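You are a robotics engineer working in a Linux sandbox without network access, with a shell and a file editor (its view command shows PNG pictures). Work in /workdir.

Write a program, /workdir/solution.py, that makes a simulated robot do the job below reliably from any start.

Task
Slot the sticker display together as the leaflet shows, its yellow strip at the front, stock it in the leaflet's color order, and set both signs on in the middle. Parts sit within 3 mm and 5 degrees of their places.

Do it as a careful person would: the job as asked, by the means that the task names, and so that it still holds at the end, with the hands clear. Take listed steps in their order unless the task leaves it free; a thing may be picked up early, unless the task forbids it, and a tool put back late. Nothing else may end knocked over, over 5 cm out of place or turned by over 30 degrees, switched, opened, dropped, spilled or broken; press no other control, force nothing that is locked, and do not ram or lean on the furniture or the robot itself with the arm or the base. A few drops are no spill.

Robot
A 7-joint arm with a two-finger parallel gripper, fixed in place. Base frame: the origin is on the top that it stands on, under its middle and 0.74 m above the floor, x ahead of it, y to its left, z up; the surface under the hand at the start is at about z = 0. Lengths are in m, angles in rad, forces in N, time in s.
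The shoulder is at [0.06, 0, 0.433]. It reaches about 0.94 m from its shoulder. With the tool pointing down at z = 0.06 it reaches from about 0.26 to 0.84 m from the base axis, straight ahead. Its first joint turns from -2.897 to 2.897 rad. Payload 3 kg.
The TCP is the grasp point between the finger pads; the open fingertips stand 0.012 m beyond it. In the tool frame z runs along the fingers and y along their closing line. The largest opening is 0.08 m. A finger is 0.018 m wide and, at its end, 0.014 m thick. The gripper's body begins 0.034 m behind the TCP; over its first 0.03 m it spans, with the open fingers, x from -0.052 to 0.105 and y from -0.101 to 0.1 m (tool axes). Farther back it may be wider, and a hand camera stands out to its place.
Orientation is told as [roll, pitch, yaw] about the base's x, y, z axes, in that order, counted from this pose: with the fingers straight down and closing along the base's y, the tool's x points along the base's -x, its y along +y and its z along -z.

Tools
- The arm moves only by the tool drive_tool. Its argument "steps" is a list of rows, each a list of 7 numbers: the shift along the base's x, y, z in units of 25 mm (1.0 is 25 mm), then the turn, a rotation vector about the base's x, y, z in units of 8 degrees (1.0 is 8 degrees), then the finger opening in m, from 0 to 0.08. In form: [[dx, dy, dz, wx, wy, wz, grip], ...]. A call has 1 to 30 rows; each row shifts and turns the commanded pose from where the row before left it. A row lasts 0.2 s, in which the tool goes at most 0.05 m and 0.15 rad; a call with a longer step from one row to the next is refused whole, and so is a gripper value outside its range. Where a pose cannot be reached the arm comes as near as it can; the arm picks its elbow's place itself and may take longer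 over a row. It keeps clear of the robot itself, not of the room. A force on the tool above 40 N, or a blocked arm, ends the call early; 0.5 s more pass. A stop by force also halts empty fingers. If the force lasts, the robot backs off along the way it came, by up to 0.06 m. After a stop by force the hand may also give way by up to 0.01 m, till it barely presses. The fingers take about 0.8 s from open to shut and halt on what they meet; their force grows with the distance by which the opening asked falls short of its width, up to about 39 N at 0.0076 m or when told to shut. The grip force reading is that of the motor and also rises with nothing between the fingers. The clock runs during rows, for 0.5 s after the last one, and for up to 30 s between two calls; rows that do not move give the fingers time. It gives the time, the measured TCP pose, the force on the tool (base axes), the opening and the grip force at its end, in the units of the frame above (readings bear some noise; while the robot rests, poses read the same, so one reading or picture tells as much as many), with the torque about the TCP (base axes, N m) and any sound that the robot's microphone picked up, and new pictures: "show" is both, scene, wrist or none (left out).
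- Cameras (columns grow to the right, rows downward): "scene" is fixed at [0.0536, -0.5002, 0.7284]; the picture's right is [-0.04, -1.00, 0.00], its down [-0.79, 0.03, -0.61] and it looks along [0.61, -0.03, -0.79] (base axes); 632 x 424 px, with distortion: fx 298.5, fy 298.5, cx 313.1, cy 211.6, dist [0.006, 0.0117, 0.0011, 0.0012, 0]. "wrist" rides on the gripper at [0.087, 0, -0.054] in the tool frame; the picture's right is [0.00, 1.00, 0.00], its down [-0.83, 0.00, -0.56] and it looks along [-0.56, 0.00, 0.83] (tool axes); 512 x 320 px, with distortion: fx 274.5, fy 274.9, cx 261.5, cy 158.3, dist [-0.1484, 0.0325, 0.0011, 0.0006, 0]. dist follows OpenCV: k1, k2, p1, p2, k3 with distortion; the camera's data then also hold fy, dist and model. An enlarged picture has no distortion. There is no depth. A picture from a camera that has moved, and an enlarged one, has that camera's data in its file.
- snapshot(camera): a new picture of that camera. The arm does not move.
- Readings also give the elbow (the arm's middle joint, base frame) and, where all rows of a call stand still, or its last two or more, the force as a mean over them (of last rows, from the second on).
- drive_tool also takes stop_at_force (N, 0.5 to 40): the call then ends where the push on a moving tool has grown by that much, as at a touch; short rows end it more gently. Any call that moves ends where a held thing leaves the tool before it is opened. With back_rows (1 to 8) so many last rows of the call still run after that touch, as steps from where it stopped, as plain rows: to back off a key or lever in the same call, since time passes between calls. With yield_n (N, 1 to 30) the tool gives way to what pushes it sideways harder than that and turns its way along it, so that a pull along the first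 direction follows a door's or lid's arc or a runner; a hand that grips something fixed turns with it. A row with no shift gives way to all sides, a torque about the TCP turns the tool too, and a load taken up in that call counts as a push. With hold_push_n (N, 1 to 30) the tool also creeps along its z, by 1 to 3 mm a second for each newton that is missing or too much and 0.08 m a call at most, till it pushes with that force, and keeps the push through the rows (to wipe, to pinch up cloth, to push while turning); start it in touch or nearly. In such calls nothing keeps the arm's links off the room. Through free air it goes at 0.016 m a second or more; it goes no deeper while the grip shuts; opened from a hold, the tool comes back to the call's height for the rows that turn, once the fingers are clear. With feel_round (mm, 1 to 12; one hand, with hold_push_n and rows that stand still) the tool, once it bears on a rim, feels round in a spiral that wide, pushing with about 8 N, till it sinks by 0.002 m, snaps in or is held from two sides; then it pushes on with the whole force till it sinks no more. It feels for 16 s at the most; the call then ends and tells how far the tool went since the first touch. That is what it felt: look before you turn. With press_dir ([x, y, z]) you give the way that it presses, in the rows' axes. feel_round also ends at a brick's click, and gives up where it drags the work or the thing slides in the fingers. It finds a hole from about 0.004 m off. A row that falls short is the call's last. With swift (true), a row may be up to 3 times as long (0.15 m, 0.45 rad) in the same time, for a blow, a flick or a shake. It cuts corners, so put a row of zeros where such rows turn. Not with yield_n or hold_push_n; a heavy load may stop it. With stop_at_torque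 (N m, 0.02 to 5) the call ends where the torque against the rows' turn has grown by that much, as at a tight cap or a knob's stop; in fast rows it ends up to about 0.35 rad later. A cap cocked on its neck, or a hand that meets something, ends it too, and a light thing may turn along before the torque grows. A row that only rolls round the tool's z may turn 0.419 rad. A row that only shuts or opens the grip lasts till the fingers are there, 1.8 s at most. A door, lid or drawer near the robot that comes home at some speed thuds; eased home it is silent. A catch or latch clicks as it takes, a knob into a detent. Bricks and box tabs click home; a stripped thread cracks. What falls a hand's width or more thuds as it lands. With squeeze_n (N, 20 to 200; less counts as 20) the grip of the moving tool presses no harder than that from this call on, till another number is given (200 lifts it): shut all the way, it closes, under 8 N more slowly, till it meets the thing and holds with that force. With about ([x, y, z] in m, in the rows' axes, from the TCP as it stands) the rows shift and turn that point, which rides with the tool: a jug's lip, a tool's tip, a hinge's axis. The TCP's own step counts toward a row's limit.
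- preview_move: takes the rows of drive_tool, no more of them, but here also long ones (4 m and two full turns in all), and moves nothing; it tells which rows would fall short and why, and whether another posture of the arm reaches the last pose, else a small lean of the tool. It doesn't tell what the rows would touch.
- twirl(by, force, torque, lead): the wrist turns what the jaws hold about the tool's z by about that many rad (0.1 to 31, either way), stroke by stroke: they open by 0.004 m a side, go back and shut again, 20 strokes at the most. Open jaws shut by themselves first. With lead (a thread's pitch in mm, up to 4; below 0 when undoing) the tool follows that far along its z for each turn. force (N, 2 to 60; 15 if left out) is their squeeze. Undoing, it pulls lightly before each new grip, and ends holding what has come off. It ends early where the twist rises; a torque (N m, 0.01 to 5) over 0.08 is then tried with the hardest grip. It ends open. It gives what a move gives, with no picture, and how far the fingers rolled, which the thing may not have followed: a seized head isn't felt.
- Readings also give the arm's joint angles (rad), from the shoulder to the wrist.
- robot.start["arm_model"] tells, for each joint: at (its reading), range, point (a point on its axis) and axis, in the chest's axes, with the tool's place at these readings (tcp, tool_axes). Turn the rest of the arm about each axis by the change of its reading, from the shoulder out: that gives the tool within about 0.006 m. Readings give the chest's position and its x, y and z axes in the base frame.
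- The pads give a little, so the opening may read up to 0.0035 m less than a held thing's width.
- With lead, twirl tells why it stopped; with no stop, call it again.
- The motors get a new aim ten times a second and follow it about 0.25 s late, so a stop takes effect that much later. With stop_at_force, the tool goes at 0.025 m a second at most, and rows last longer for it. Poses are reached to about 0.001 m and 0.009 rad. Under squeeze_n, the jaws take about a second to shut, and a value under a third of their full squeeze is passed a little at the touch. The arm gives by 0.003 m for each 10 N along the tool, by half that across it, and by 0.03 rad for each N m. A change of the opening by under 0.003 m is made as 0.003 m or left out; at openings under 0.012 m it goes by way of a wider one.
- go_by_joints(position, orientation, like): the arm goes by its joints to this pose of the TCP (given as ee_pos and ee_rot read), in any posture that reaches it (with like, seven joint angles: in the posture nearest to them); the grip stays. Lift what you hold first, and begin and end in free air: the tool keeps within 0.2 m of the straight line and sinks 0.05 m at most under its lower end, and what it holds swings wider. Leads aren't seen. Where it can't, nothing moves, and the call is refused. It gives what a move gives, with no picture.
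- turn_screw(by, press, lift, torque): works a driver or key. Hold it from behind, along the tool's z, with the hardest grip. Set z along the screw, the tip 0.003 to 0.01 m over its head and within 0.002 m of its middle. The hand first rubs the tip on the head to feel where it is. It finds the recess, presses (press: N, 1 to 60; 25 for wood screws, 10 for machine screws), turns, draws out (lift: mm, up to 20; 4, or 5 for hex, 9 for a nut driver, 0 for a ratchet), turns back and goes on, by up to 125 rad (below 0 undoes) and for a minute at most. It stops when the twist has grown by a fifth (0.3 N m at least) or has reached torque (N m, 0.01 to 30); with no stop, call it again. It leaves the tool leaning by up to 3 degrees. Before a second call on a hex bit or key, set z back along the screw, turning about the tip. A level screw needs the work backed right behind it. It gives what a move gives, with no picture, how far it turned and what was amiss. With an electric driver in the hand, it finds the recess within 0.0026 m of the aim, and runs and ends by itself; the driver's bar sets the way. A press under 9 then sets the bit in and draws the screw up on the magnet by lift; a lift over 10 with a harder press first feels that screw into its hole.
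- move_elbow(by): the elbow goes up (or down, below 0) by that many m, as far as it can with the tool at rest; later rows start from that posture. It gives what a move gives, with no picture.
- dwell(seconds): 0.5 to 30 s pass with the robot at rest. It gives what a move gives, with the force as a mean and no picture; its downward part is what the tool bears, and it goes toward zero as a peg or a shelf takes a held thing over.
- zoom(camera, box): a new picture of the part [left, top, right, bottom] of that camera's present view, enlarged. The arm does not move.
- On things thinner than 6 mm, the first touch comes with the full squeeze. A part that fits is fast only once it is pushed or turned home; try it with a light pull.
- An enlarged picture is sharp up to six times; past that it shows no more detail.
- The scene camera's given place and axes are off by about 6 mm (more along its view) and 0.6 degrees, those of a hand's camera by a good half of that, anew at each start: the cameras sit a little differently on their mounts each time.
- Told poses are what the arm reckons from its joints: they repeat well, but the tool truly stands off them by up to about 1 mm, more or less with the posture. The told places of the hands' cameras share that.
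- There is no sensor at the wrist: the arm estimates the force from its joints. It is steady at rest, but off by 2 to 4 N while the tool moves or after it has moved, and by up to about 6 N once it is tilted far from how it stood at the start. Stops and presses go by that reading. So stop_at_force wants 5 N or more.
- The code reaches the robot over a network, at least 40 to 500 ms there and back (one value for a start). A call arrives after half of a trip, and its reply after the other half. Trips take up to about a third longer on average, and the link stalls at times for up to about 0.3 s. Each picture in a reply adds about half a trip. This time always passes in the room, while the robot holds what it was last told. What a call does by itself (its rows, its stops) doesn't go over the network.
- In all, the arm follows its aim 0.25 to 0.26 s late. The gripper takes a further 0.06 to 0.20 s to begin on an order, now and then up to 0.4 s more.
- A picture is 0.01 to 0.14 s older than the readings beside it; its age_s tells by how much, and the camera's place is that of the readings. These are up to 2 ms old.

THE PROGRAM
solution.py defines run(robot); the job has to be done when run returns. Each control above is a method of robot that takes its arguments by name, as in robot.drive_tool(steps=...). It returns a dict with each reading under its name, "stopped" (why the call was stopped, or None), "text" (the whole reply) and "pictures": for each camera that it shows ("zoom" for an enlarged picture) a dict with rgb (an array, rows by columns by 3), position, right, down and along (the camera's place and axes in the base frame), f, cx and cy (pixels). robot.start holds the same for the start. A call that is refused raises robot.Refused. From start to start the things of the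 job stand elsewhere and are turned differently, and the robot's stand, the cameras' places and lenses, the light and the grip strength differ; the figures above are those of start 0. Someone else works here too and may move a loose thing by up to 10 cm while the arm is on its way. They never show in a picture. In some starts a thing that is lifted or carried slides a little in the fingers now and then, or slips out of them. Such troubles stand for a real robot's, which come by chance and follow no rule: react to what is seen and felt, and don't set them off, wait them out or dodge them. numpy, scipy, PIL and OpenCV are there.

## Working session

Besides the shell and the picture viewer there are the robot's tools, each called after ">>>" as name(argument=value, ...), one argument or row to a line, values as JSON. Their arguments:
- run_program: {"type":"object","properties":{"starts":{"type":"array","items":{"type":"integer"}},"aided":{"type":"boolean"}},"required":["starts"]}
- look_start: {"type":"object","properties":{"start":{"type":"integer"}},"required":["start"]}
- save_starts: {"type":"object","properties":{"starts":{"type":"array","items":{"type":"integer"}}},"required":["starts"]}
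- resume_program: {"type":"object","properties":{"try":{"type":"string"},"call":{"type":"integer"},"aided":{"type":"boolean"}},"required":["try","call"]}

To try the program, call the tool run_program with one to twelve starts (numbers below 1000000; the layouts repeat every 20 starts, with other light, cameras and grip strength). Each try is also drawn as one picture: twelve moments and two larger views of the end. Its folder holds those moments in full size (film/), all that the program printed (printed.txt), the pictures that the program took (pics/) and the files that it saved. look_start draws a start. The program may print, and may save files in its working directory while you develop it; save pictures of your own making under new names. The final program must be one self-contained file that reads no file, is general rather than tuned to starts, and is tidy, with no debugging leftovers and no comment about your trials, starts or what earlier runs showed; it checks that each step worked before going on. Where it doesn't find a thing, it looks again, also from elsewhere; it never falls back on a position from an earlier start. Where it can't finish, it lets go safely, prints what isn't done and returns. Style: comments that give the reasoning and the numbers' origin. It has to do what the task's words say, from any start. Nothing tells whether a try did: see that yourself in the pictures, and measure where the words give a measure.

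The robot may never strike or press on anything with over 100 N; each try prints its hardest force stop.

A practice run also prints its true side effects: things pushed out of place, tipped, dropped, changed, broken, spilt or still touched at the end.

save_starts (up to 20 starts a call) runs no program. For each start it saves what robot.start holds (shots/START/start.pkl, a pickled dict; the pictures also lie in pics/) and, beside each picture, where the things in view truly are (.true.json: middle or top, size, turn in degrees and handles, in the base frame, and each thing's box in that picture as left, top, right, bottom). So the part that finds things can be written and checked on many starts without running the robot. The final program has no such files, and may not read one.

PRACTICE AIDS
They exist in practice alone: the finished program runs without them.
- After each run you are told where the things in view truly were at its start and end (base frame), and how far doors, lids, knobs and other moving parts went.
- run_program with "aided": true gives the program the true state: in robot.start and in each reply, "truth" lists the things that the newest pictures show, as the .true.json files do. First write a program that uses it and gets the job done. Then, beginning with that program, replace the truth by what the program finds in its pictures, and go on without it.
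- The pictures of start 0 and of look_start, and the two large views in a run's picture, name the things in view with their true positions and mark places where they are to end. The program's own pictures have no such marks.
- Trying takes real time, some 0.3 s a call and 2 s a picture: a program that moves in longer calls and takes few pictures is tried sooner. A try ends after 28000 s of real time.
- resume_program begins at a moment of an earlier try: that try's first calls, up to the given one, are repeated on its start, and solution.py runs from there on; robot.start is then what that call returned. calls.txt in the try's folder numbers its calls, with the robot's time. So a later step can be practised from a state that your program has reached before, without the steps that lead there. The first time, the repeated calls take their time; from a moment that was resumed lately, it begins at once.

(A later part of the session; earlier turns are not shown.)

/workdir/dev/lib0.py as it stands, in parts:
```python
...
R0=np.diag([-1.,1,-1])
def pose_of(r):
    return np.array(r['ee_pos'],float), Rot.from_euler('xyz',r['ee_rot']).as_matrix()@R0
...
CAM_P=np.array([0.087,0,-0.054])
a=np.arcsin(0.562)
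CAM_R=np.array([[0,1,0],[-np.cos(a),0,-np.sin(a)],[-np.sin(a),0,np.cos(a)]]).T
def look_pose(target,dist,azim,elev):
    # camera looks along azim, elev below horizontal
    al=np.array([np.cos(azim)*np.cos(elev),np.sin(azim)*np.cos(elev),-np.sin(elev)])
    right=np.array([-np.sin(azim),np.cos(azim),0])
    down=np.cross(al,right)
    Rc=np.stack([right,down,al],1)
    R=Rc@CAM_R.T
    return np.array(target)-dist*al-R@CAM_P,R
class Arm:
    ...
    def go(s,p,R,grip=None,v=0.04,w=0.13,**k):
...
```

>>> run_program(
  starts=[2],
)

```text
start 2: the program ran to its end; ended at 12 s after 12 calls; force stops 0; side effects: none; picture: runs/003_start2/film.png
truly, at the start (base frame, m): low step middle [0.25, -0.18, 0.021], turned 0.0 degrees; high step middle [0.25, -0.12, 0.033], turned 0.0 degrees; stepped side middle [0.39, -0.148, 0.06], turned 0.0 degrees; stepped side middle [0.455, -0.148, 0.06], turned 0.0 degrees; slotted rail middle [0.25, -0.405, 0.02], turned 0.0 degrees; slotted rail middle [0.25, -0.35, 0.02], turned 0.0 degrees; slotted rail middle [0.25, -0.295, 0.02], turned 0.0 degrees; back panel middle [0.25, -0.24, 0.032], turned 0.0 degrees; red sticker box middle [0.464, -0.398, 0.041], turned 173.0 degrees; orange sticker box middle [0.763, -0.307, 0.041], turned 38.0 degrees; yellow sticker box middle [0.637, -0.438, 0.041], turned 118.0 degrees; green sticker box middle [0.544, -0.411, 0.041], turned 168.0 degrees; teal sticker box middle [0.863, -0.188, 0.041], turned 152.0 degrees; blue sticker box middle [0.674, -0.37, 0.041], turned -143.0 degrees; purple sticker box middle [0.495, -0.129, 0.041], turned 161.0 degrees; pink sticker box middle [0.73, -0.183, 0.041], turned -18.0 degrees
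truly, at the end (base frame, m): low step middle [0.25, -0.18, 0.021], turned 0.0 degrees; high step middle [0.25, -0.12, 0.033], turned 0.0 degrees; stepped side middle [0.39, -0.148, 0.06], turned 0.0 degrees; stepped side middle [0.455, -0.148, 0.06], turned 0.0 degrees; slotted rail middle [0.25, -0.405, 0.02], turned 0.0 degrees; slotted rail middle [0.25, -0.35, 0.02], turned 0.0 degrees; slotted rail middle [0.25, -0.295, 0.02], turned 0.0 degrees; back panel middle [0.25, -0.24, 0.032], turned 0.0 degrees; red sticker box middle [0.464, -0.398, 0.041], turned 173.0 degrees; orange sticker box middle [0.763, -0.307, 0.041], turned 38.0 degrees; yellow sticker box middle [0.637, -0.438, 0.041], turned 118.0 degrees; green sticker box middle [0.544, -0.411, 0.041], turned 168.0 degrees; teal sticker box middle [0.863, -0.188, 0.041], turned 152.0 degrees; blue sticker box middle [0.674, -0.37, 0.041], turned -143.0 degrees; purple sticker box middle [0.495, -0.129, 0.041], turned 161.0 degrees; pink sticker box middle [0.73, -0.183, 0.041], turned -18.0 degrees
'position': array([ 0.399 , -0.4983,  0.7275]), 'right': array([0.8586, 0.5126, 0.    ]), 'down': array([ 0.4816, -0.8067, -0.3424]), 'along': array([-0.1755,  0.294 , -0.9395]), 'f': 1501.1, 'cx': -183.2, 'cy': 475.7, 'age_s': 0.04, 'rgb': (421, 632, 3)}
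{'position': array([ 0.399 , -0.4983,  0.7275]), 'right': array([0.8586, 0.5126, 0.    ]), 'down': array([ 0.4816, -0.8067, -0.3424]), 'along': array([-0.1755,  0.294 , -0.9395]), 'f': 1290.3, 'cx': -548.1, 'cy': 287.7, 'age_s': 0.039, 'rgb': (421, 632, 3)}
{'position': array([ 0.399 , -0.4983,  0.7275]), 'right': array([0.8586, 0.5126, 0.    ]), 'down': array([ 0.4816, -0.8067, -0.3424]), 'along': array([-0.1755,  0.294 , -0.9395]), 'f': 1081.7, 'cx': 23.8, 'cy': 5.6, 'age_s': 0.048, 'rgb': (421, 632, 3)}
{'position': array([ 0.399 , -0.4983,  0.7275]), 'right': array([0.8586, 0.5126, 0.    ]), 'down': array([ 0.4816, -0.8067, -0.3424]), 'along': array([-0.1755,  0.294 , -0.9395]), 'f': 1421.9, 'cx': -244.8, 'cy': 206.7, 'age_s': 0.046, 'rgb': (421, 632, 3)}
{'position': array([ 0.399 , -0.4983,  0.7275]), 'right': array([0.8586, 0.5126, 0.    ]), 'down': array([ 0.4816, -0.8067, -0.3424]), 'along': array([-0.1755,  0.294 , -0.9395]), 'f': 1802.0, 'cx': -972.8, 'cy': -128.1, 'age_s': 0.045, 'rgb': (421, 632, 3)}
{'position': array([ 0.399 , -0.4983,  0.7275]), 'right': array([0.8586, 0.5126, 0.    ]), 'down': array([ 0.4816, -0.8067, -0.3424]), 'along': array([-0.1755,  0.294 , -0.9395]), 'f': 843.7, 'cx': 337.4, 'cy': 215.0, 'age_s': 0.033, 'rgb': (421, 632, 3)}
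go [ 0.45 -0.3   0.35] err [-0.0013 -0.0004  0.0004] [0.    0.    0.004] [-0.93, -0.065, 0.271, 2.367, 0.023, 0.838, -0.677] 6.6
go [ 0.42   -0.1731  0.352 ] err [ 0.0009  0.0007 -0.001 ] [-0.004 -0.002 -0.007] [-0.702, -0.291, 0.197, 2.587, 0.269, 0.948, -2.248] 10.7
time_s: 10.7
ee_pos: [0.4209, -0.1724, 0.351]
ee_rot: [-0.002, -0.185, 1.564]
contact_force: [-2.7, -0.2, 2.0]
torque: [-0.06, -0.23, -0.02]
finger_gap: 0.08
grasp_force: 0.1
joint angles: [-0.702, -0.291, 0.197, 2.587, 0.269, 0.948, -2.248]
elbow: [0.06, 0.0211, 0.759]
joints allow a turn about the tool's z of: [4.887, -1.396]
chest position: [-0.0001, -0.0, 0.4329]
chest axes: [[1.0, 0.0, 0.0], [0.0, 1.0, 0.0], [0.0, 0.0, 1.0]]
{'position': array([ 0.4205, -0.268 ,  0.3878]), 'right': array([-1.    ,  0.0076, -0.0022]), 'down': array([0.0039, 0.7089, 0.7053]), 'along': array([ 0.0069,  0.7053, -0.7089]), 'f': 230.2, 'cx': 262.3, 'cy': 159.0, 'age_s': 0.053, 'rgb': (320, 512, 3)}
```

```bash
cd /workdir; ls runs/003_start2 runs/003_start2/pics; cat runs/003_start2/calls.txt | cut -c1-200; head -30 runs/003_start2/printed.txt; cat > dev/mont.py <<'EOF'
import sys,numpy as np
from PIL import Image
out=sys.argv[1]; cols=int(sys.argv[2]); ims=[Image.open(f).convert('RGB') for f in sys.argv[3:]]
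w=max(i.width for i in ims); h=max(i.height for i in ims)
rows=(len(ims)+cols-1)//cols
M=Image.new('RGB',(w*cols,h*rows))
for k,i in enumerate(ims): M.paste(i,((k%cols)*w,(k//cols)*h))
M.save(out)
EOF
python3 dev/mont.py v/a.png 3 runs/003_start2/pics/*zoom*.png
```

```text
runs/003_start2:
calls.txt
film
film.png
pics
printed.txt
solution.py

runs/003_start2/pics:
000_scene.json
000_scene.png
000_wrist.json
000_wrist.png
001_zoom.json
001_zoom.png
002_zoom.json
002_zoom.png
003_zoom.json
003_zoom.png
004_zoom.json
004_zoom.png
005_zoom.json
005_zoom.png
006_zoom.json
006_zoom.png
007_zoom.json
007_zoom.png
008_zoom.json
008_zoom.png
009_zoom.json
009_zoom.png
012_scene.json
012_scene.png
012_wrist.json
012_wrist.png
013_zoom.json
013_zoom.png
1 0.1 s zoom
2 0.5 s zoom
3 0.9 s zoom
4 1.4 s zoom
5 1.8 s zoom
6 2.2 s zoom
7 2.6 s zoom
8 3.0 s zoom
9 3.4 s zoom
10 6.6 s drive_tool
11 10.7 s drive_tool
12 11.3 s zoom
1.92 times; it has an f, cx and cy of its own
{'position': array([ 0.399 , -0.4983,  0.7275]), 'right': array([0.8586, 0.5126, 0.    ]), 'down': array([ 0.4816, -0.8067, -0.3424]), 'along': array([-0.1755,  0.294 , -0.9395]), 'f': 614.5, 'cx': 18.7, 'cy': 347.7, 'age_s': 0.044, 'rgb': (421, 632, 3)}
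{'position': array([ 0.399 , -0.4983,  0.7275]), 'right': array([0.8586, 0.5126, 0.    ]), 'down': array([ 0.4816, -0.8067, -0.3424]), 'along': array([-0.1755,  0.294 , -0.9395]), 'f': 1499.7, 'cx': -182.1, 'cy': 802.1, 'age_s': 0.033, 'rgb': (421, 632, 3)}
{'position': array([ 0.399 , -0.4983,  0.7275]), 'right': array([0.8586, 0.5126, 0.    ]), 'down': array([ 0.4816, -0.8067, -0.3424]), 'along': array([-0.1755,  0.294 , -0.9395]), 'f': 1501.1, 'cx': -643.4, 'cy': 707.5, 'age_s': 0.032, 'rgb': (421, 632, 3)}
{'position': array([ 0.399 , -0.4983,  0.7275]), 'right': array([0.8586, 0.5126, 0.    ]), 'down': array([ 0.4816, -0.8067, -0.3424]), 'along': array([-0.1755,  0.294 , -0.9395]), 'f': 1501.1, 'cx': -183.2, 'cy': 475.7, 'age_s': 0.04, 'rgb': (421, 632, 3)}
{'position': array([ 0.399 , -0.4983,  0.7275]), 'right': array([0.8586, 0.5126, 0.    ]), 'down': array([ 0.4816, -0.8067, -0.3424]), 'along': array([-0.1755,  0.294 , -0.9395]), 'f': 1290.3, 'cx': -548.1, 'cy': 287.7, 'age_s': 0.039, 'rgb': (421, 632, 3)}
{'position': array([ 0.399 , -0.4983,  0.7275]), 'right': array([0.8586, 0.5126, 0.    ]), 'down': array([ 0.4816, -0.8067, -0.3424]), 'along': array([-0.1755,  0.294 , -0.9395]), 'f': 1081.7, 'cx': 23.8, 'cy': 5.6, 'age_s': 0.048, 'rgb': (421, 632, 3)}
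{'position': array([ 0.399 , -0.4983,  0.7275]), 'right': array([0.8586, 0.5126, 0.    ]), 'down': array([ 0.4816, -0.8067, -0.3424]), 'along': array([-0.1755,  0.294 , -0.9395]), 'f': 1421.9, 'cx': -244.8, 'cy': 206.7, 'age_s': 0.046, 'rgb': (421, 632, 3)}
{'position': array([ 0.399 , -0.4983,  0.7275]), 'right': array([0.8586, 0.5126, 0.    ]), 'down': array([ 0.4816, -0.8067, -0.3424]), 'along': array([-0.1755,  0.294 , -0.9395]), 'f': 1802.0, 'cx': -972.8, 'cy': -128.1, 'age_s': 0.045, 'rgb': (421, 632, 3)}
{'position': array([ 0.399 , -0.4983,  0.7275]), 'right': array([0.8586, 0.5126, 0.    ]), 'down': array([ 0.4816, -0.8067, -0.3424]), 'along': array([-0.1755,  0.294 , -0.9395]), 'f': 843.7, 'cx': 337.4, 'cy': 215.0, 'age_s': 0.033, 'rgb': (421, 632, 3)}
go [ 0.45 -0.3   0.35] err [-0.0013 -0.0004  0.0004] [0.    0.    0.004] [-0.93, -0.065, 0.271, 2.367, 0.023, 0.838, -0.677] 6.6
go [ 0.42   -0.1731  0.352 ] err [ 0.0009  0.0007 -0.001 ] [-0.004 -0.002 -0.007] [-0.702, -0.291, 0.197, 2.587, 0.269, 0.948, -2.248] 10.7
time_s: 10.7
ee_pos: [0.4209, -0.1724, 0.351]
ee_rot: [-0.002, -0.185, 1.564]
contact_force: [-2.7, -0.2, 2.0]
torque: [-0.06, -0.23, -0.02]
finger_gap: 0.08
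grasp_force: 0.1
joint angles: [-0.702, -0.291, 0.197, 2.587, 0.269, 0.948, -2.248]
elbow: [0.06, 0.0211, 0.759]
joints allow a turn about the tool's z of: [4.887, -1.396]
chest position: [-0.0001, -0.0, 0.4329]
chest axes: [[1.0, 0.0, 0.0], [0.0, 1.0, 0.0], [0.0, 0.0, 1.0]]
{'position': array([ 0.4205, -0.268 ,  0.3878]), 'right': array([-1.    ,  0.0076, -0.0022]), 'down': array([0.0039, 0.7089, 0.7053]), 'along': array([ 0.0069,  0.7053, -0.7089]), 'f': 230.2, 'cx': 262.3, 'cy': 159.0, 'age_s': 0.053, 'rgb': (320, 512, 3)}
```

View /workdir/v/a.png

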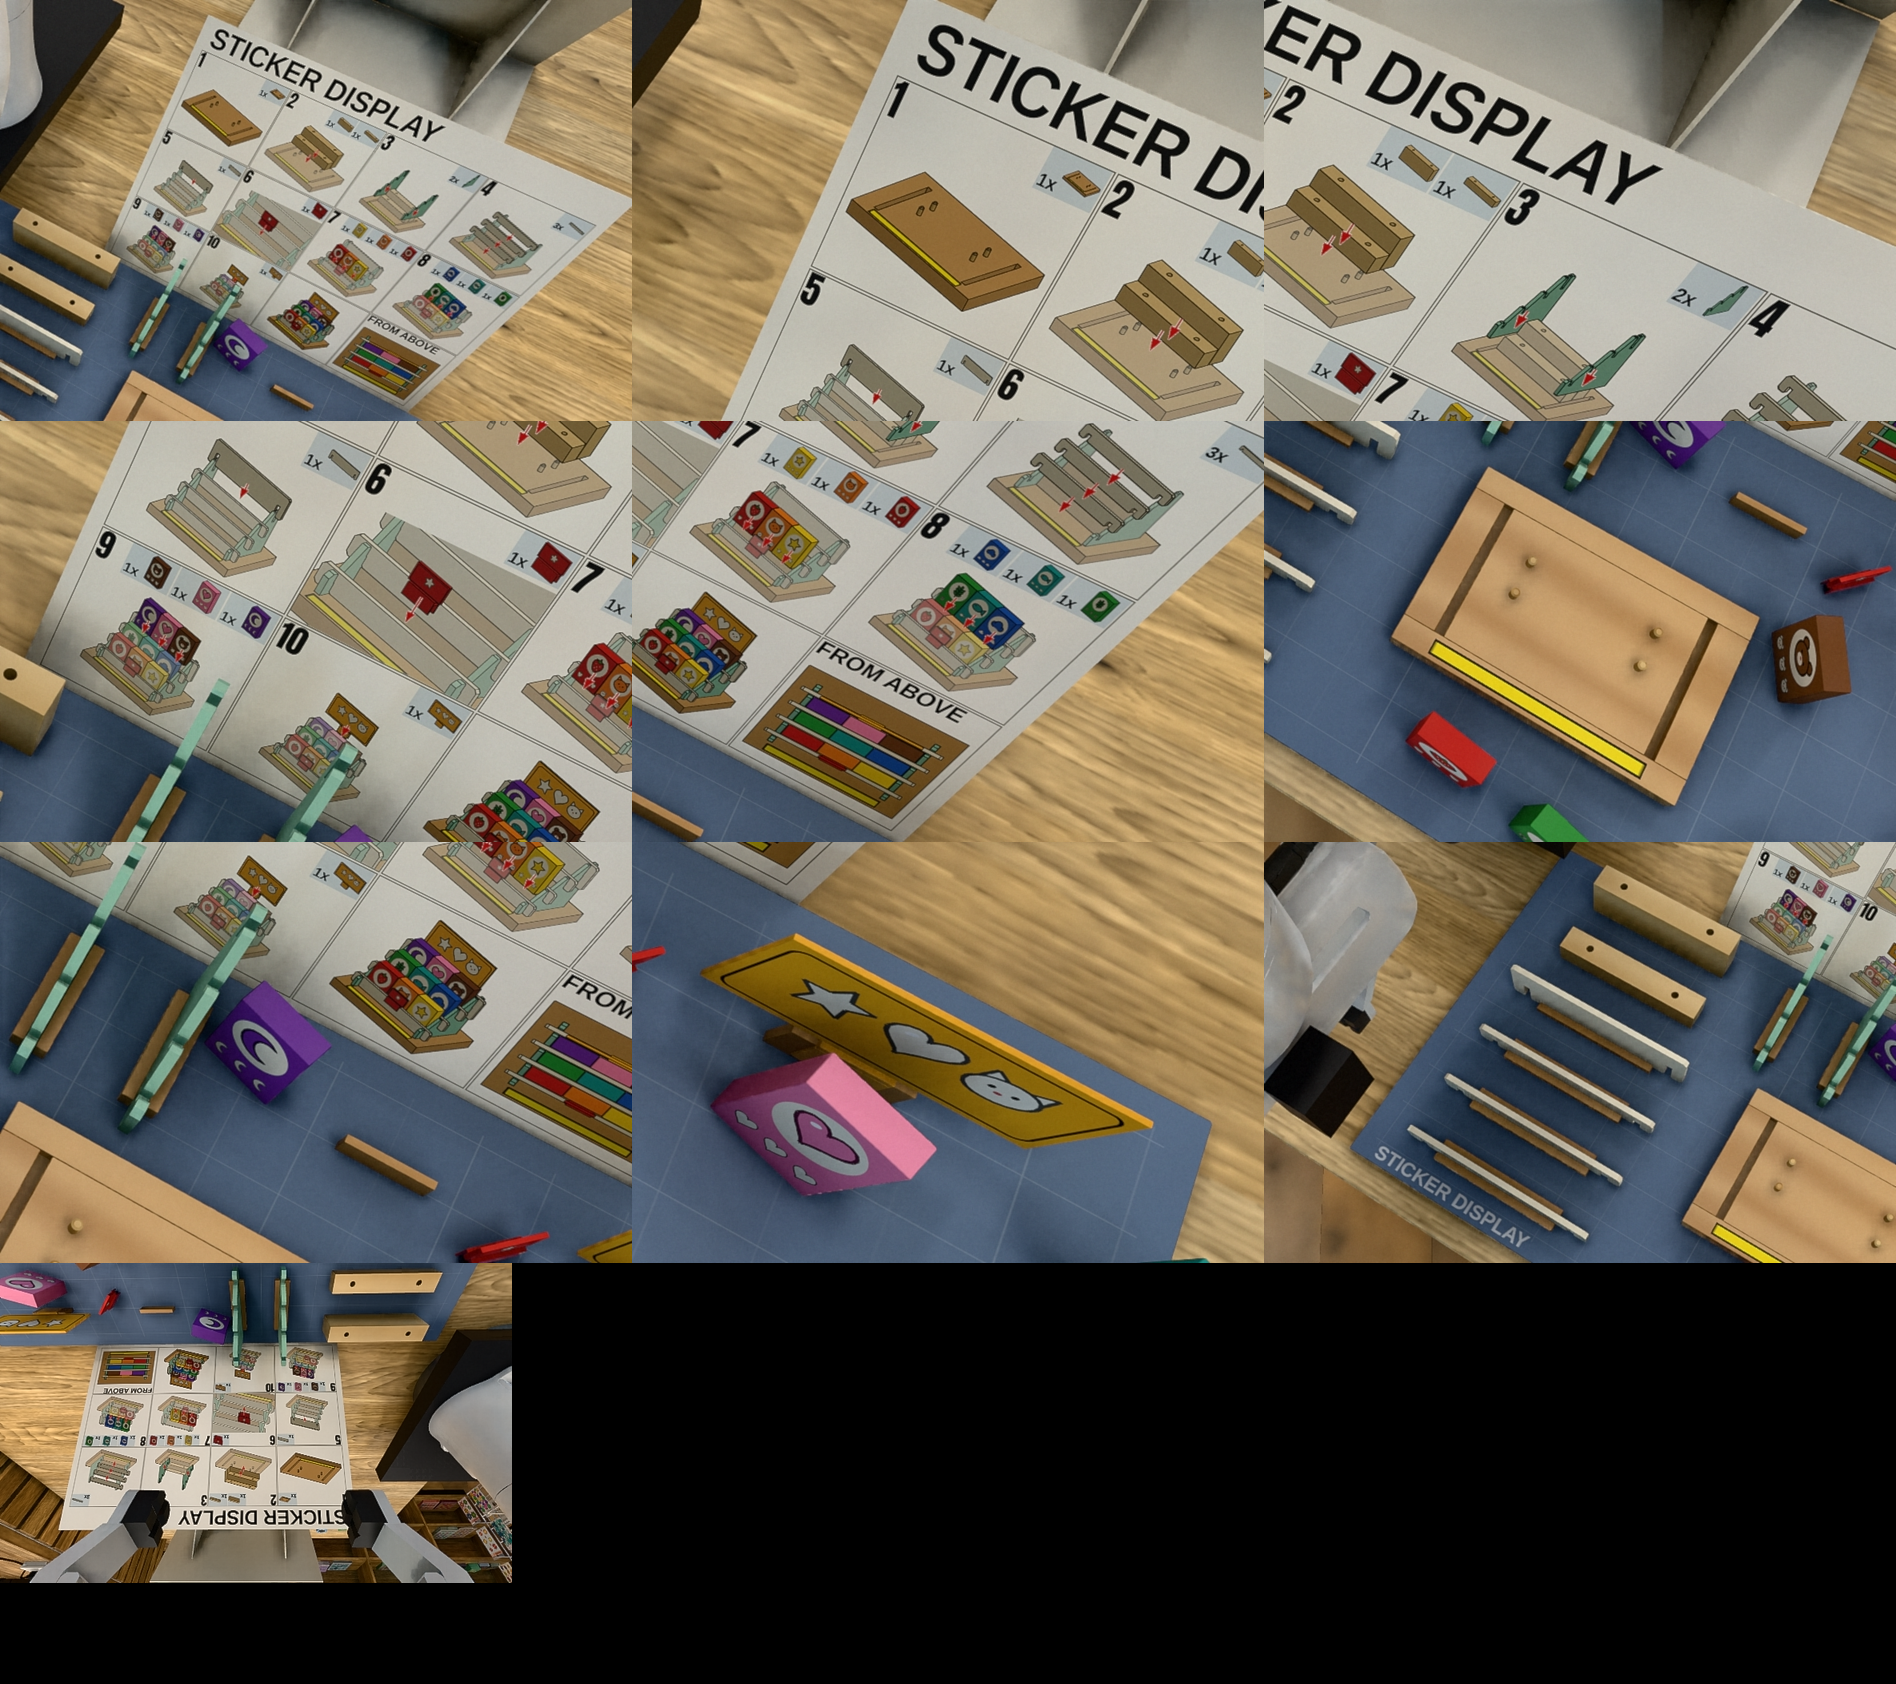

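```bash
cd /workdir; cat >> dev/lib0.py <<'EOF'
def project(pic,P):
    P=np.atleast_2d(P)-pic['position']
    x=P@pic['right']/(P@pic['along']); y=P@pic['down']/(P@pic['along'])
    if 'dist' in pic:
        k1,k2,p1,p2,k3=pic['dist']; r2=x*x+y*y; g=1+k1*r2+k2*r2*r2+k3*r2**3
        x,y=x*g+2*p1*x*y+p2*(r2+2*x*x),y*g+p1*(r2+2*y*y)+2*p2*x*y
    return np.stack([pic['cx']+pic['f']*x,pic['cy']+pic.get('fy',pic['f'])*y],1)
def zoom_at(robot,A,P,half):
    pic=dict(robot.start['pictures']['wrist'])
    p,R=pose_of(A.last); Rc=R@CAM_R
    pic.update(position=p+R@CAM_P,right=Rc[:,0],down=Rc[:,1],along=Rc[:,2])
    u,v=project(pic,P)[0]
    h=half*274.5/np.linalg.norm(np.array(P)-pic['position'])
    h=max(h,42)
    b=[max(0,u-h),max(0,v-h*.625),min(512,u+h),min(320,v+h*.625)]
    return robot.zoom(camera='wrist',box=[int(round(x)) for x in b])
EOF
cat > dev/ex1.py <<'EOF'
def run(robot):
    A=Arm(robot)
    A.go([0.45,-0.3,0.35],R0)
    p,R=look_pose([0.42,0.0,0.12],0.38,np.pi/2,np.radians(45))
    r=A.go(p,R,show='wrist')
    for v,us in ((95,(110,175,242,308)),(152,(98,170,240,313)),(215,(88,162,238,320))):
        for u in us[::-1]:
            robot.zoom(camera='wrist',box=[u-52,v-32,u+52,v+33])
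    # parts from the front
    for tgt,az,el,d,pts in (([0.25,-0.35,0.02],90,40,0.26,[[0.18,-0.405,0.02],[0.32,-0.405,0.02],[0.25,-0.405,0.02],[0.18,-0.24,0.03],[0.32,-0.24,0.03],[0.25,-0.24,0.03]]),
                            ([0.42,-0.148,0.06],0,45,0.26,[[0.39,-0.148,0.06],[0.39,-0.18,0.03],[0.39,-0.11,0.09]]),
                            ([0.5,-0.27,0.02],90,60,0.26,[[0.43,-0.27,0.02],[0.57,-0.27,0.02],[0.5,-0.27,0.02]]),
                            ([0.66,-0.13,0.04],70,45,0.30,[[0.58,-0.15,0.02],[0.63,-0.15,0.02],[0.74,-0.13,0.04]]),
                            ([0.66,-0.13,0.04],0,45,0.30,[[0.58,-0.15,0.02],[0.63,-0.15,0.02],[0.74,-0.13,0.04]]),):
        p,R=look_pose(tgt,d,np.radians(az),np.radians(el))
        A.go([p[0],p[1],0.3],R)
        A.go(p,R,show='wrist')
        for P in pts: zoom_at(robot,A,P,0.06)
        A.go([p[0],p[1],0.3],R)
EOF
cat dev/lib0.py dev/ex1.py > solution.py
```

```text
(no output)
```

>>> run_program(
  starts=[2],
)

```text
start 2: the program ran to its end; ended at 50 s after 47 calls; force stops 0; side effects: none; picture: runs/004_start2/film.png
truly, at the start (base frame, m): low step middle [0.25, -0.18, 0.021], turned 0.0 degrees; high step middle [0.25, -0.12, 0.033], turned 0.0 degrees; stepped side middle [0.39, -0.148, 0.06], turned 0.0 degrees; stepped side middle [0.455, -0.148, 0.06], turned 0.0 degrees; slotted rail middle [0.25, -0.405, 0.02], turned 0.0 degrees; slotted rail middle [0.25, -0.35, 0.02], turned 0.0 degrees; slotted rail middle [0.25, -0.295, 0.02], turned 0.0 degrees; back panel middle [0.25, -0.24, 0.032], turned 0.0 degrees; red sticker box middle [0.464, -0.398, 0.041], turned 173.0 degrees; orange sticker box middle [0.763, -0.307, 0.041], turned 38.0 degrees; yellow sticker box middle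 [0.637, -0.438, 0.041], turned 118.0 degrees; green sticker box middle [0.544, -0.411, 0.041], turned 168.0 degrees; teal sticker box middle [0.863, -0.188, 0.041], turned 152.0 degrees; blue sticker box middle [0.674, -0.37, 0.041], turned -143.0 degrees; purple sticker box middle [0.495, -0.129, 0.041], turned 161.0 degrees; pink sticker box middle [0.73, -0.183, 0.041], turned -18.0 degrees
truly, at the end (base frame, m): low step middle [0.25, -0.18, 0.021], turned 0.0 degrees; high step middle [0.25, -0.12, 0.033], turned 0.0 degrees; stepped side middle [0.39, -0.148, 0.06], turned 0.0 degrees; stepped side middle [0.455, -0.148, 0.06], turned 0.0 degrees; slotted rail middle [0.25, -0.405, 0.02], turned 0.0 degrees; slotted rail middle [0.25, -0.35, 0.02], turned 0.0 degrees; slotted rail middle [0.25, -0.295, 0.02], turned 0.0 degrees; back panel middle [0.25, -0.24, 0.032], turned 0.0 degrees; red sticker box middle [0.464, -0.398, 0.041], turned 173.0 degrees; orange sticker box middle [0.763, -0.307, 0.041], turned 38.0 degrees; yellow sticker box middle [0.637, -0.438, 0.041], turned 118.0 degrees; green sticker box middle [0.544, -0.411, 0.041], turned 168.0 degrees; teal sticker box middle [0.863, -0.188, 0.041], turned 152.0 degrees; blue sticker box middle [0.674, -0.37, 0.041], turned -143.0 degrees; purple sticker box middle [0.495, -0.129, 0.041], turned 161.0 degrees; pink sticker box middle [0.73, -0.183, 0.041], turned -18.0 degrees
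go [ 0.45 -0.3   0.35] err [-0.0007  0.0001 -0.0002] [-0.     0.002  0.004] [-0.93, -0.063, 0.272, 2.365, 0.021, 0.838, -0.675] 2.4
go [ 0.42   -0.1731  0.352 ] err [-0.0006  0.0008  0.    ] [-0.001  0.    -0.002] [-0.7, -0.297, 0.194, 2.588, 0.269, 0.956, -2.255] 5.8
go [ 0.25   -0.4508  0.3   ] err [0.001  0.0002 0.0004] [ 0.003 -0.    -0.004] [-0.981, 0.147, -0.225, 2.208, 0.152, 1.058, -2.866] 14.0
go [ 0.25   -0.4508  0.1589] err [-0.0007 -0.0006 -0.0002] [ 0.003 -0.002 -0.004] [-1.075, 0.44, -0.119, 2.225, 0.229, 0.752, -2.943] 16.3
go [ 0.25   -0.4508  0.3   ] err [ 0.0001  0.0011 -0.0001] [-0.007  0.005  0.005] [-1.047, 0.138, -0.155, 2.218, 0.129, 1.045, -2.857] 20.4
go [ 0.3317 -0.148   0.3   ] err [ 0.0002 -0.0008 -0.0002] [-0.006 -0.001 -0.008] [-1.014, -0.702, 0.663, 3.032, 0.827, 0.682, -1.086] 23.8
go [ 0.3317 -0.148   0.2071] err [0.0005 0.0007 0.0002] [-0.002 -0.001  0.012] [-1.108, -0.176, 0.857, 2.993, 1.164, 0.195, -1.398] 25.2
go [ 0.3317 -0.148   0.3   ] err [-0.001  -0.0002  0.0004] [ 0.007  0.002 -0.003] [-1.093, -0.74, 0.742, 3.019, 0.897, 0.747, -1.143] 27.9
go [ 0.5    -0.3172  0.3   ] err [-0.0004 -0.0001  0.0005] [ 0.003 -0.002 -0.002] [-1.431, 0.215, 0.822, 2.253, -0.325, 0.723, -1.951] 32.0
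go [ 0.5    -0.3172  0.1849] err [ 0.0001 -0.     -0.0005] [ 0.     0.005 -0.   ] [-1.237, 0.487, 0.583, 2.234, -0.656, 0.541, -1.712] 33.5
go [ 0.5    -0.3172  0.3   ] err [ 0.0002 -0.0006  0.0003] [ 0.001 -0.006  0.001] [-1.396, 0.209, 0.785, 2.255, -0.312, 0.716, -1.962] 37.0
go [ 0.6201 -0.2395  0.3   ] err [0.001  0.0004 0.    ] [ 0.001  0.002 -0.001] [-1.19, 0.482, 0.805, 1.955, -0.201, 0.869, -1.529] 38.8
go [ 0.6201 -0.2395  0.2154] err [-0.0003  0.     -0.0014] [0.002 0.001 0.001] [-1.103, 0.628, 0.691, 1.974, -0.304, 0.714, -1.494] 40.1
go [ 0.6201 -0.2395  0.3   ] err [-0.0008  0.0002  0.0008] [-0.002 -0.001 -0.   ] [-1.199, 0.476, 0.812, 1.962, -0.202, 0.864, -1.531] 42.8
go [ 0.5434 -0.13    0.3   ] err [ 0.0003 -0.0008 -0.0003] [ 0.002 -0.    -0.001] [-1.056, 0.007, 0.787, 2.505, 0.106, 0.452, -0.358] 45.7
go [ 0.5434 -0.13    0.2154] err [0.0004 0.0003 0.0003] [0.    0.002 0.   ] [-0.942, 0.278, 0.604, 2.501, -0.372, 0.251, -0.017] 47.1
go [ 0.5434 -0.13    0.3   ] err [-0.0007  0.0007  0.0002] [0.002 0.002 0.   ] [-1.127, 0.0, 0.862, 2.506, 0.113, 0.457, -0.361] 49.8
```

```bash
cd /workdir; cat > dev/mont.py <<'EOF'
import sys,numpy as np
from PIL import Image, ImageDraw
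rot='-r' in sys.argv
if rot: sys.argv.remove('-r')
out=sys.argv[1]; cols=int(sys.argv[2]); ims=[Image.open(f).convert('RGB') for f in sys.argv[3:]]
if rot: ims=[i.rotate(180) for i in ims]
for i,f in zip(ims,sys.argv[3:]): ImageDraw.Draw(i).text((3,3),f.split('/')[-1][:-4],fill=(255,0,255))
w=max(i.width for i in ims); h=max(i.height for i in ims)
rows=(len(ims)+cols-1)//cols
M=Image.new('RGB',(w*cols,h*rows))
for k,i in enumerate(ims): M.paste(i,((k%cols)*w,(k//cols)*h))
M.save(out)
EOF
ls runs/004_start2/pics/*.png | xargs -n1 basename | tr '\n' ' '; python3 dev/mont.py -r v/a.png 3 $(ls runs/004_start2/pics/*zoom*.png | head -12); python3 dev/mont.py -r v/b.png 3 $(ls runs/004_start2/pics/*zoom*.png | tail -n +13 | head -9);python3 dev/mont.py -r v/c.png 3 $(ls runs/004_start2/pics/*zoom*.png | tail -n +22)
```

```text
000_scene.png 000_wrist.png 002_wrist.png 004_zoom.png 005_zoom.png 006_zoom.png 007_zoom.png 008_zoom.png 009_zoom.png 010_zoom.png 011_zoom.png 012_zoom.png 013_zoom.png 014_zoom.png 015_zoom.png 018_wrist.png 019_zoom.png 020_zoom.png 021_zoom.png 022_zoom.png 023_zoom.png 024_zoom.png 028_wrist.png 029_zoom.png 031_zoom.png 032_zoom.png 036_wrist.png 037_zoom.png 038_zoom.png 039_zoom.png 043_wrist.png 044_zoom.png 045_zoom.png 046_zoom.png 050_wrist.png 051_zoom.png 052_zoom.png 054_zoom.png 
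```

View /workdir/v/a.png

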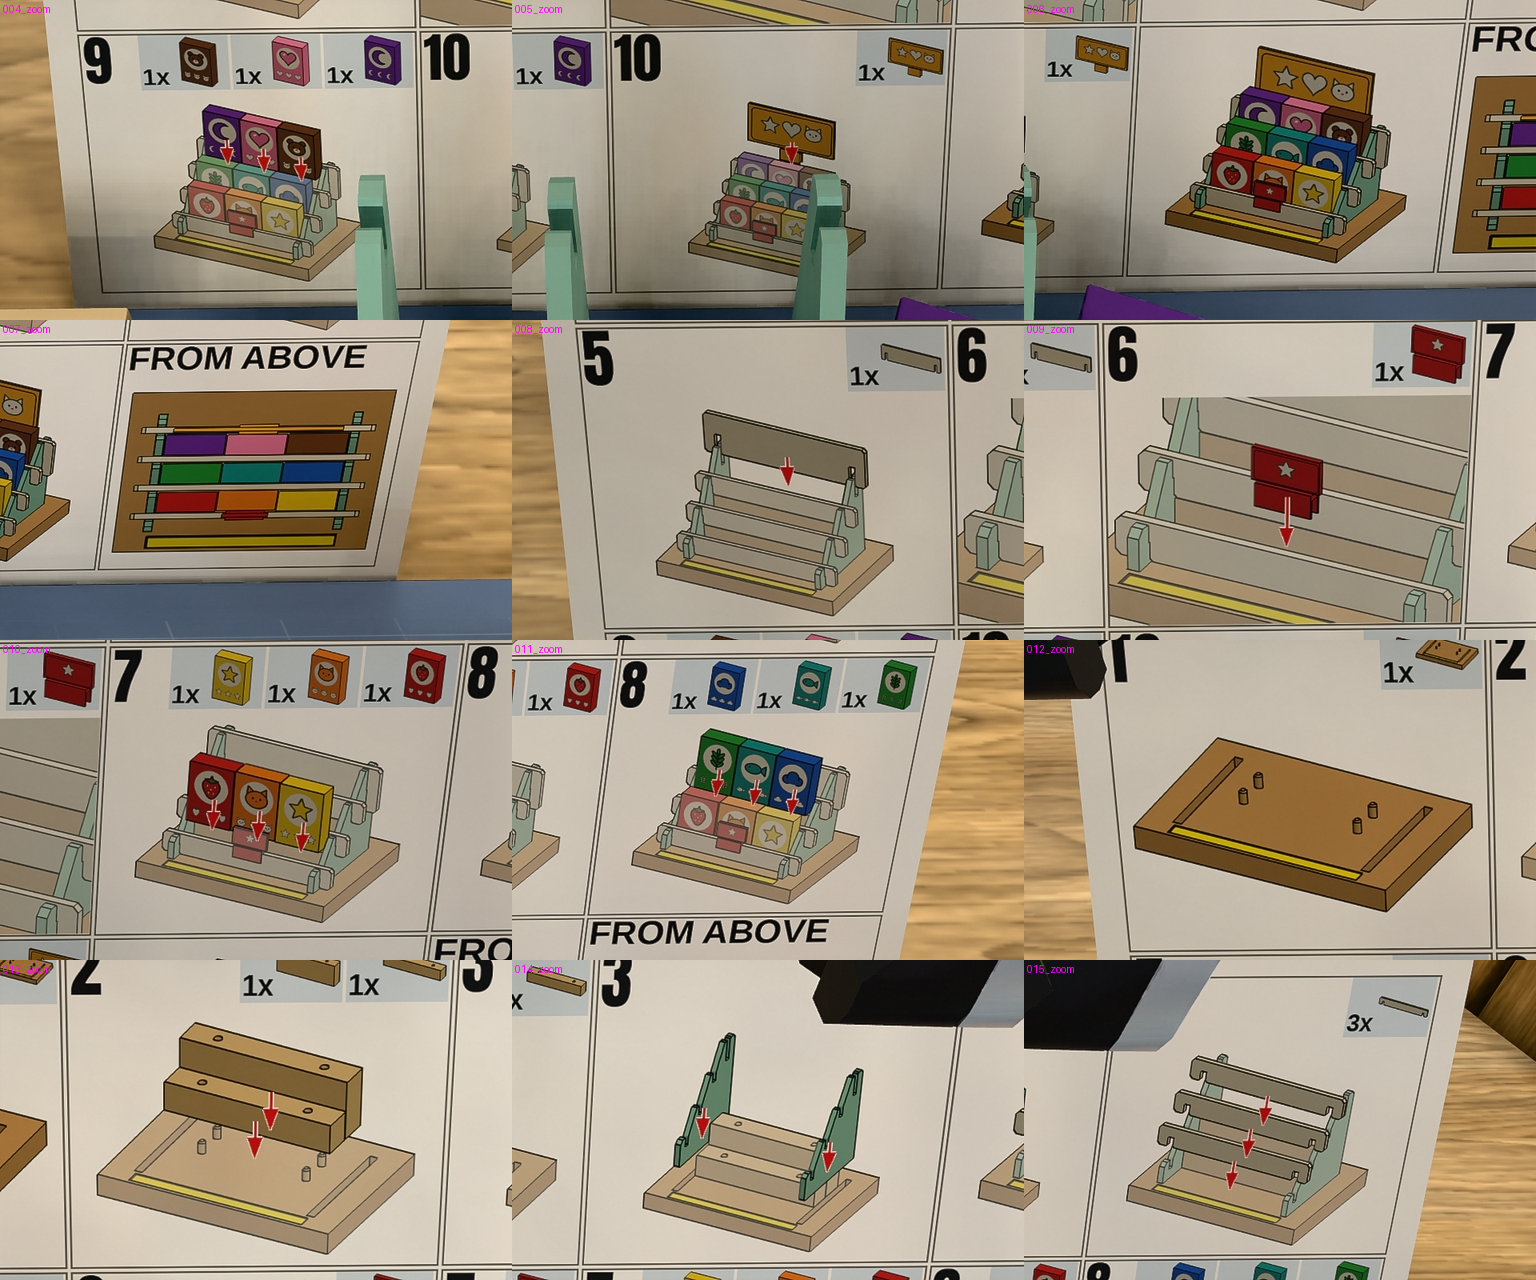

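View /workdir/v/b.png

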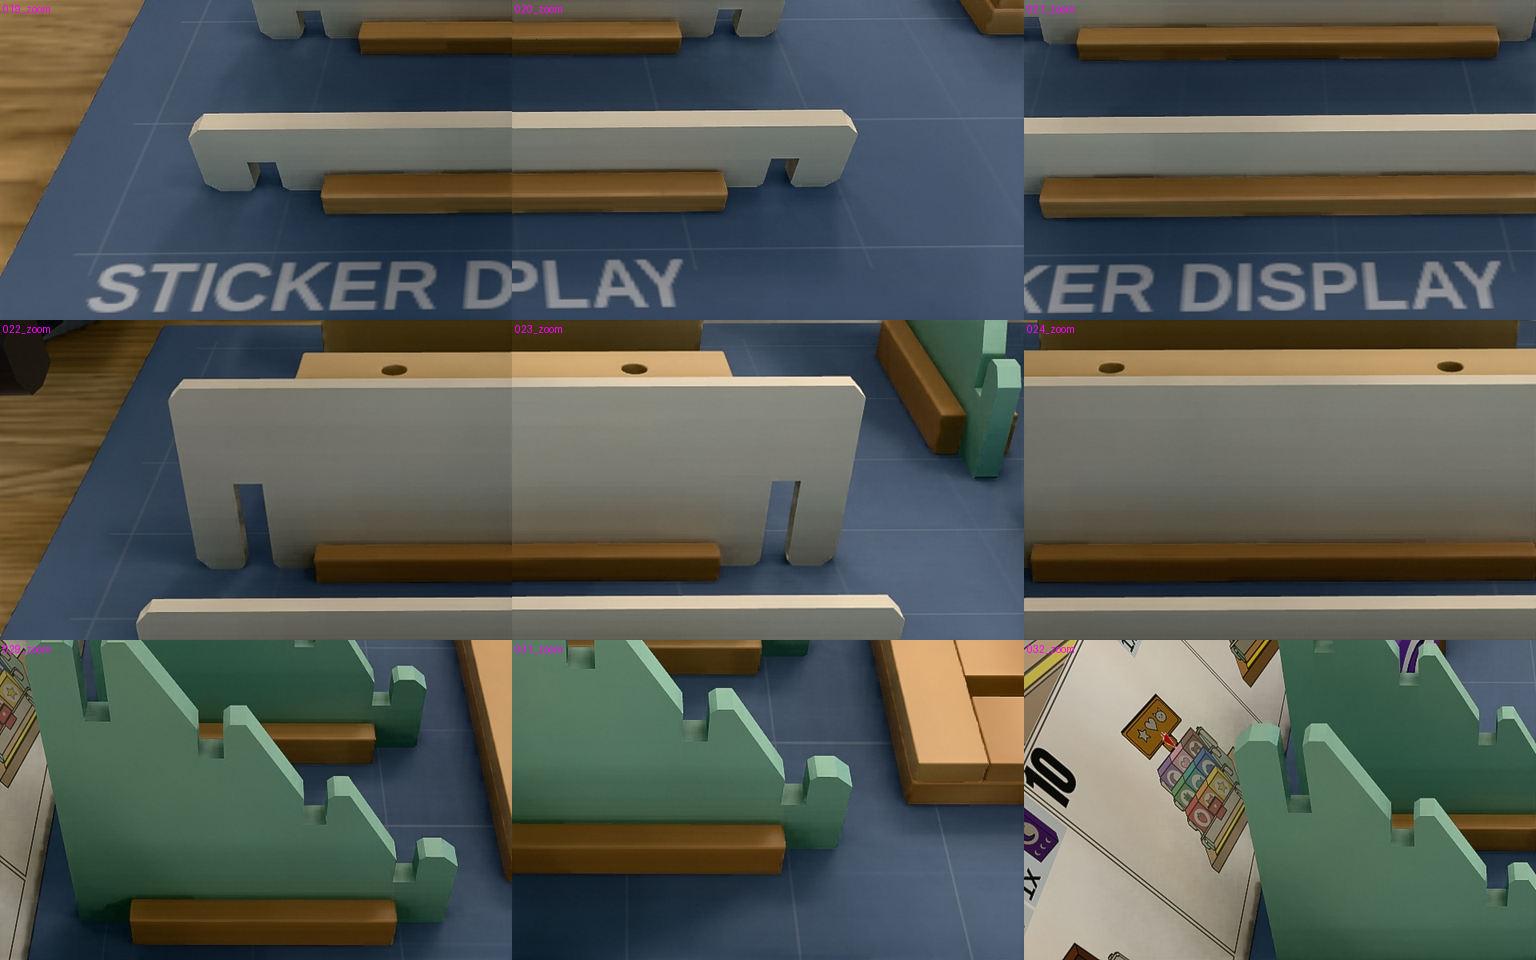

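View /workdir/v/c.png

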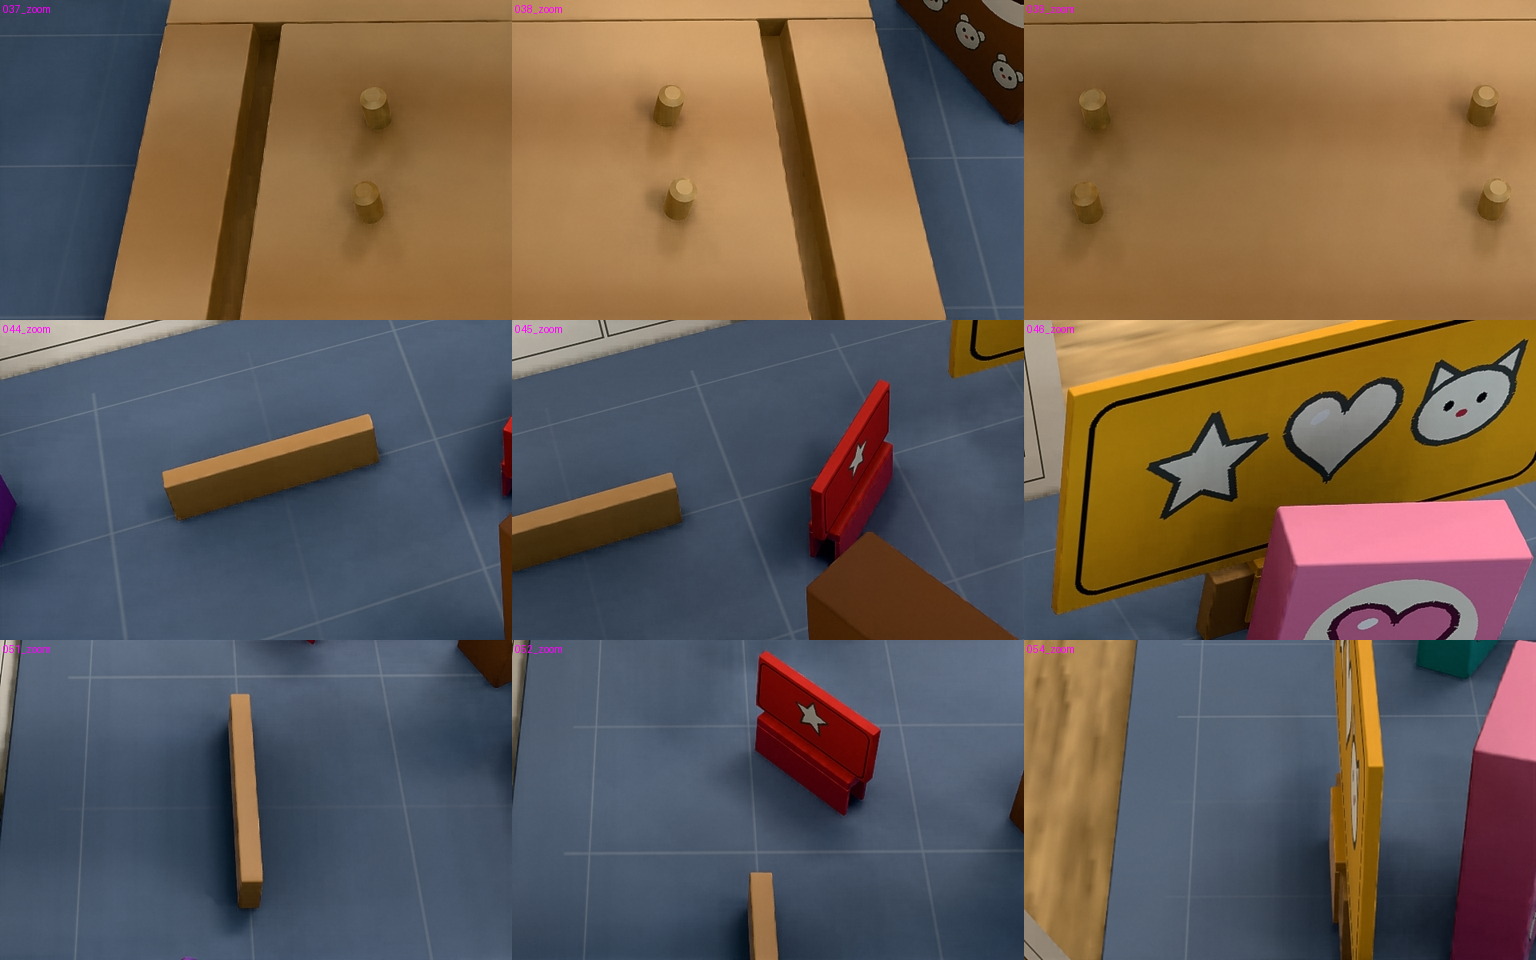

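```bash
cd /workdir; cat > dev/ex1.py <<'EOF'
def run(robot):
    import builtins
    A=Arm(robot)
    sc=robot.start['pictures']['scene']
    c=sc['position']+0.45*sc['along']+0.05*sc['down']
    z=sc['down']; out=[]
    A.go([0.45,-0.3,0.35],R0)
    for k,(x,g) in enumerate(((-sc['along'],0.08),(-sc['along'],0.017),(sc['right'],0.017),(sc['along'],0.017),(-sc['right'],0.017))):
        R=np.stack([x,np.cross(z,x),z],1)
        if k==3: 
            continue
        if k==4:
            x2=-sc['along'];A.go(c,np.stack([x2,np.cross(z,x2),z],1))
        A.go(c,R,grip=g); 
        A.last=robot.drive_tool(steps=[[0]*6+[g]]*4,show='wrist')
        out.append(A.last)
        u,v=project(sc,c-0.06*z)[0]
        out.append(robot.zoom(camera='scene',box=[int(u-105),int(v-70),int(u+105),int(v+70)]))
        u,v=project(sc,c-0.02*z)[0]
        out.append(robot.zoom(camera='scene',box=[int(u-52),int(v-35),int(u+53),int(v+35)]))
    pickle.dump(out,open('hand.pkl','wb'))
EOF
cat dev/lib0.py dev/ex1.py > solution.py; python3 -c "
import pickle,numpy as np,cv2
from PIL import Image
ims=[]
for s in range(20):
    d=pickle.load(open(f'shots/{s}/start.pkl','rb'))
    ims.append(d['pictures']['wrist']['rgb'])
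Image.fromarray(np.vstack([np.hstack(ims[i:i+4]) for i in range(0,20,4)])).resize((1600,1250)).save('v/a.png')"
```

```text
(no output)
```

>>> run_program(
  starts=[11],
)

```text
start 11: the program ran to its end; ended at 30 s after 18 calls; force stops 0; side effects: none; picture: runs/005_start11/film.png
truly, at the start (base frame, m): low step middle [0.375, -0.233, 0.021], turned 45.0 degrees; high step middle [0.332, -0.191, 0.033], turned 45.0 degrees; stepped side middle [0.451, -0.112, 0.06], turned 45.0 degrees; stepped side middle [0.497, -0.066, 0.06], turned 45.0 degrees; slotted rail middle [0.534, -0.393, 0.02], turned 45.0 degrees; slotted rail middle [0.495, -0.354, 0.02], turned 45.0 degrees; slotted rail middle [0.456, -0.315, 0.02], turned 45.0 degrees; back panel middle [0.417, -0.276, 0.032], turned 45.0 degrees; red sticker box middle [0.838, 0.256, 0.009], turned -56.0 degrees; orange sticker box middle [0.787, -0.081, 0.041], turned 7.0 degrees; yellow sticker box middle [0.718, -0.211, 0.041], turned 28.0 degrees; green sticker box middle [0.867, -0.058, 0.041], turned 61.0 degrees; teal sticker box middle [0.755, -0.154, 0.041], turned -84.0 degrees; blue sticker box middle [0.706, -0.006, 0.041], turned -178.0 degrees; purple sticker box middle [0.763, 0.21, 0.041], turned 143.0 degrees; pink sticker box middle [0.682, 0.182, 0.041], turned 113.0 degrees
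truly, at the end (base frame, m): low step middle [0.375, -0.233, 0.021], turned 45.0 degrees; high step middle [0.332, -0.191, 0.033], turned 45.0 degrees; stepped side middle [0.451, -0.112, 0.06], turned 45.0 degrees; stepped side middle [0.497, -0.066, 0.06], turned 45.0 degrees; slotted rail middle [0.534, -0.393, 0.02], turned 45.0 degrees; slotted rail middle [0.495, -0.354, 0.02], turned 45.0 degrees; slotted rail middle [0.456, -0.315, 0.02], turned 45.0 degrees; back panel middle [0.417, -0.276, 0.032], turned 45.0 degrees; red sticker box middle [0.838, 0.256, 0.009], turned -56.0 degrees; orange sticker box middle [0.787, -0.081, 0.041], turned 7.0 degrees; yellow sticker box middle [0.718, -0.211, 0.041], turned 28.0 degrees; green sticker box middle [0.867, -0.058, 0.041], turned 61.0 degrees; teal sticker box middle [0.755, -0.154, 0.041], turned -84.0 degrees; blue sticker box middle [0.706, -0.006, 0.041], turned -178.0 degrees; purple sticker box middle [0.763, 0.21, 0.041], turned 143.0 degrees; pink sticker box middle [0.682, 0.182, 0.041], turned 113.0 degrees
go [ 0.45 -0.3   0.35] err [-0.0004 -0.0004 -0.0001] [0.003 0.    0.   ] [-0.056, -0.07, -0.599, 2.363, -0.051, 0.84, -0.62] 2.0
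go [ 0.3995 -0.499   0.276 ] err [-0.0005 -0.     -0.    ] [-0.005 -0.    -0.002] [-0.291, 0.686, -0.67, 1.667, -0.065, 1.286, -0.892] 4.3
go [ 0.3995 -0.499   0.276 ] err [-0.0001 -0.0005 -0.0005] [ 0.002 -0.     0.004] [-0.297, 0.689, -0.667, 1.66, -0.063, 1.29, -0.901] 9.1
go [ 0.3995 -0.499   0.276 ] err [ 0.0006  0.0001 -0.0002] [0.    0.002 0.002] [-0.534, 0.607, -0.368, 1.655, -0.253, 1.312, -2.344] 16.0
go [ 0.3995 -0.499   0.276 ] err [ 0.     -0.0001  0.0002] [-0.002 -0.004  0.003] [-0.302, 0.681, -0.658, 1.667, -0.072, 1.285, -0.892] 22.7
go [ 0.3995 -0.499   0.276 ] err [ 0.0001  0.0001 -0.0005] [ 0.002 -0.004 -0.003] [-0.086, 0.843, -0.953, 1.658, 0.183, 1.3, 0.518] 26.3
```

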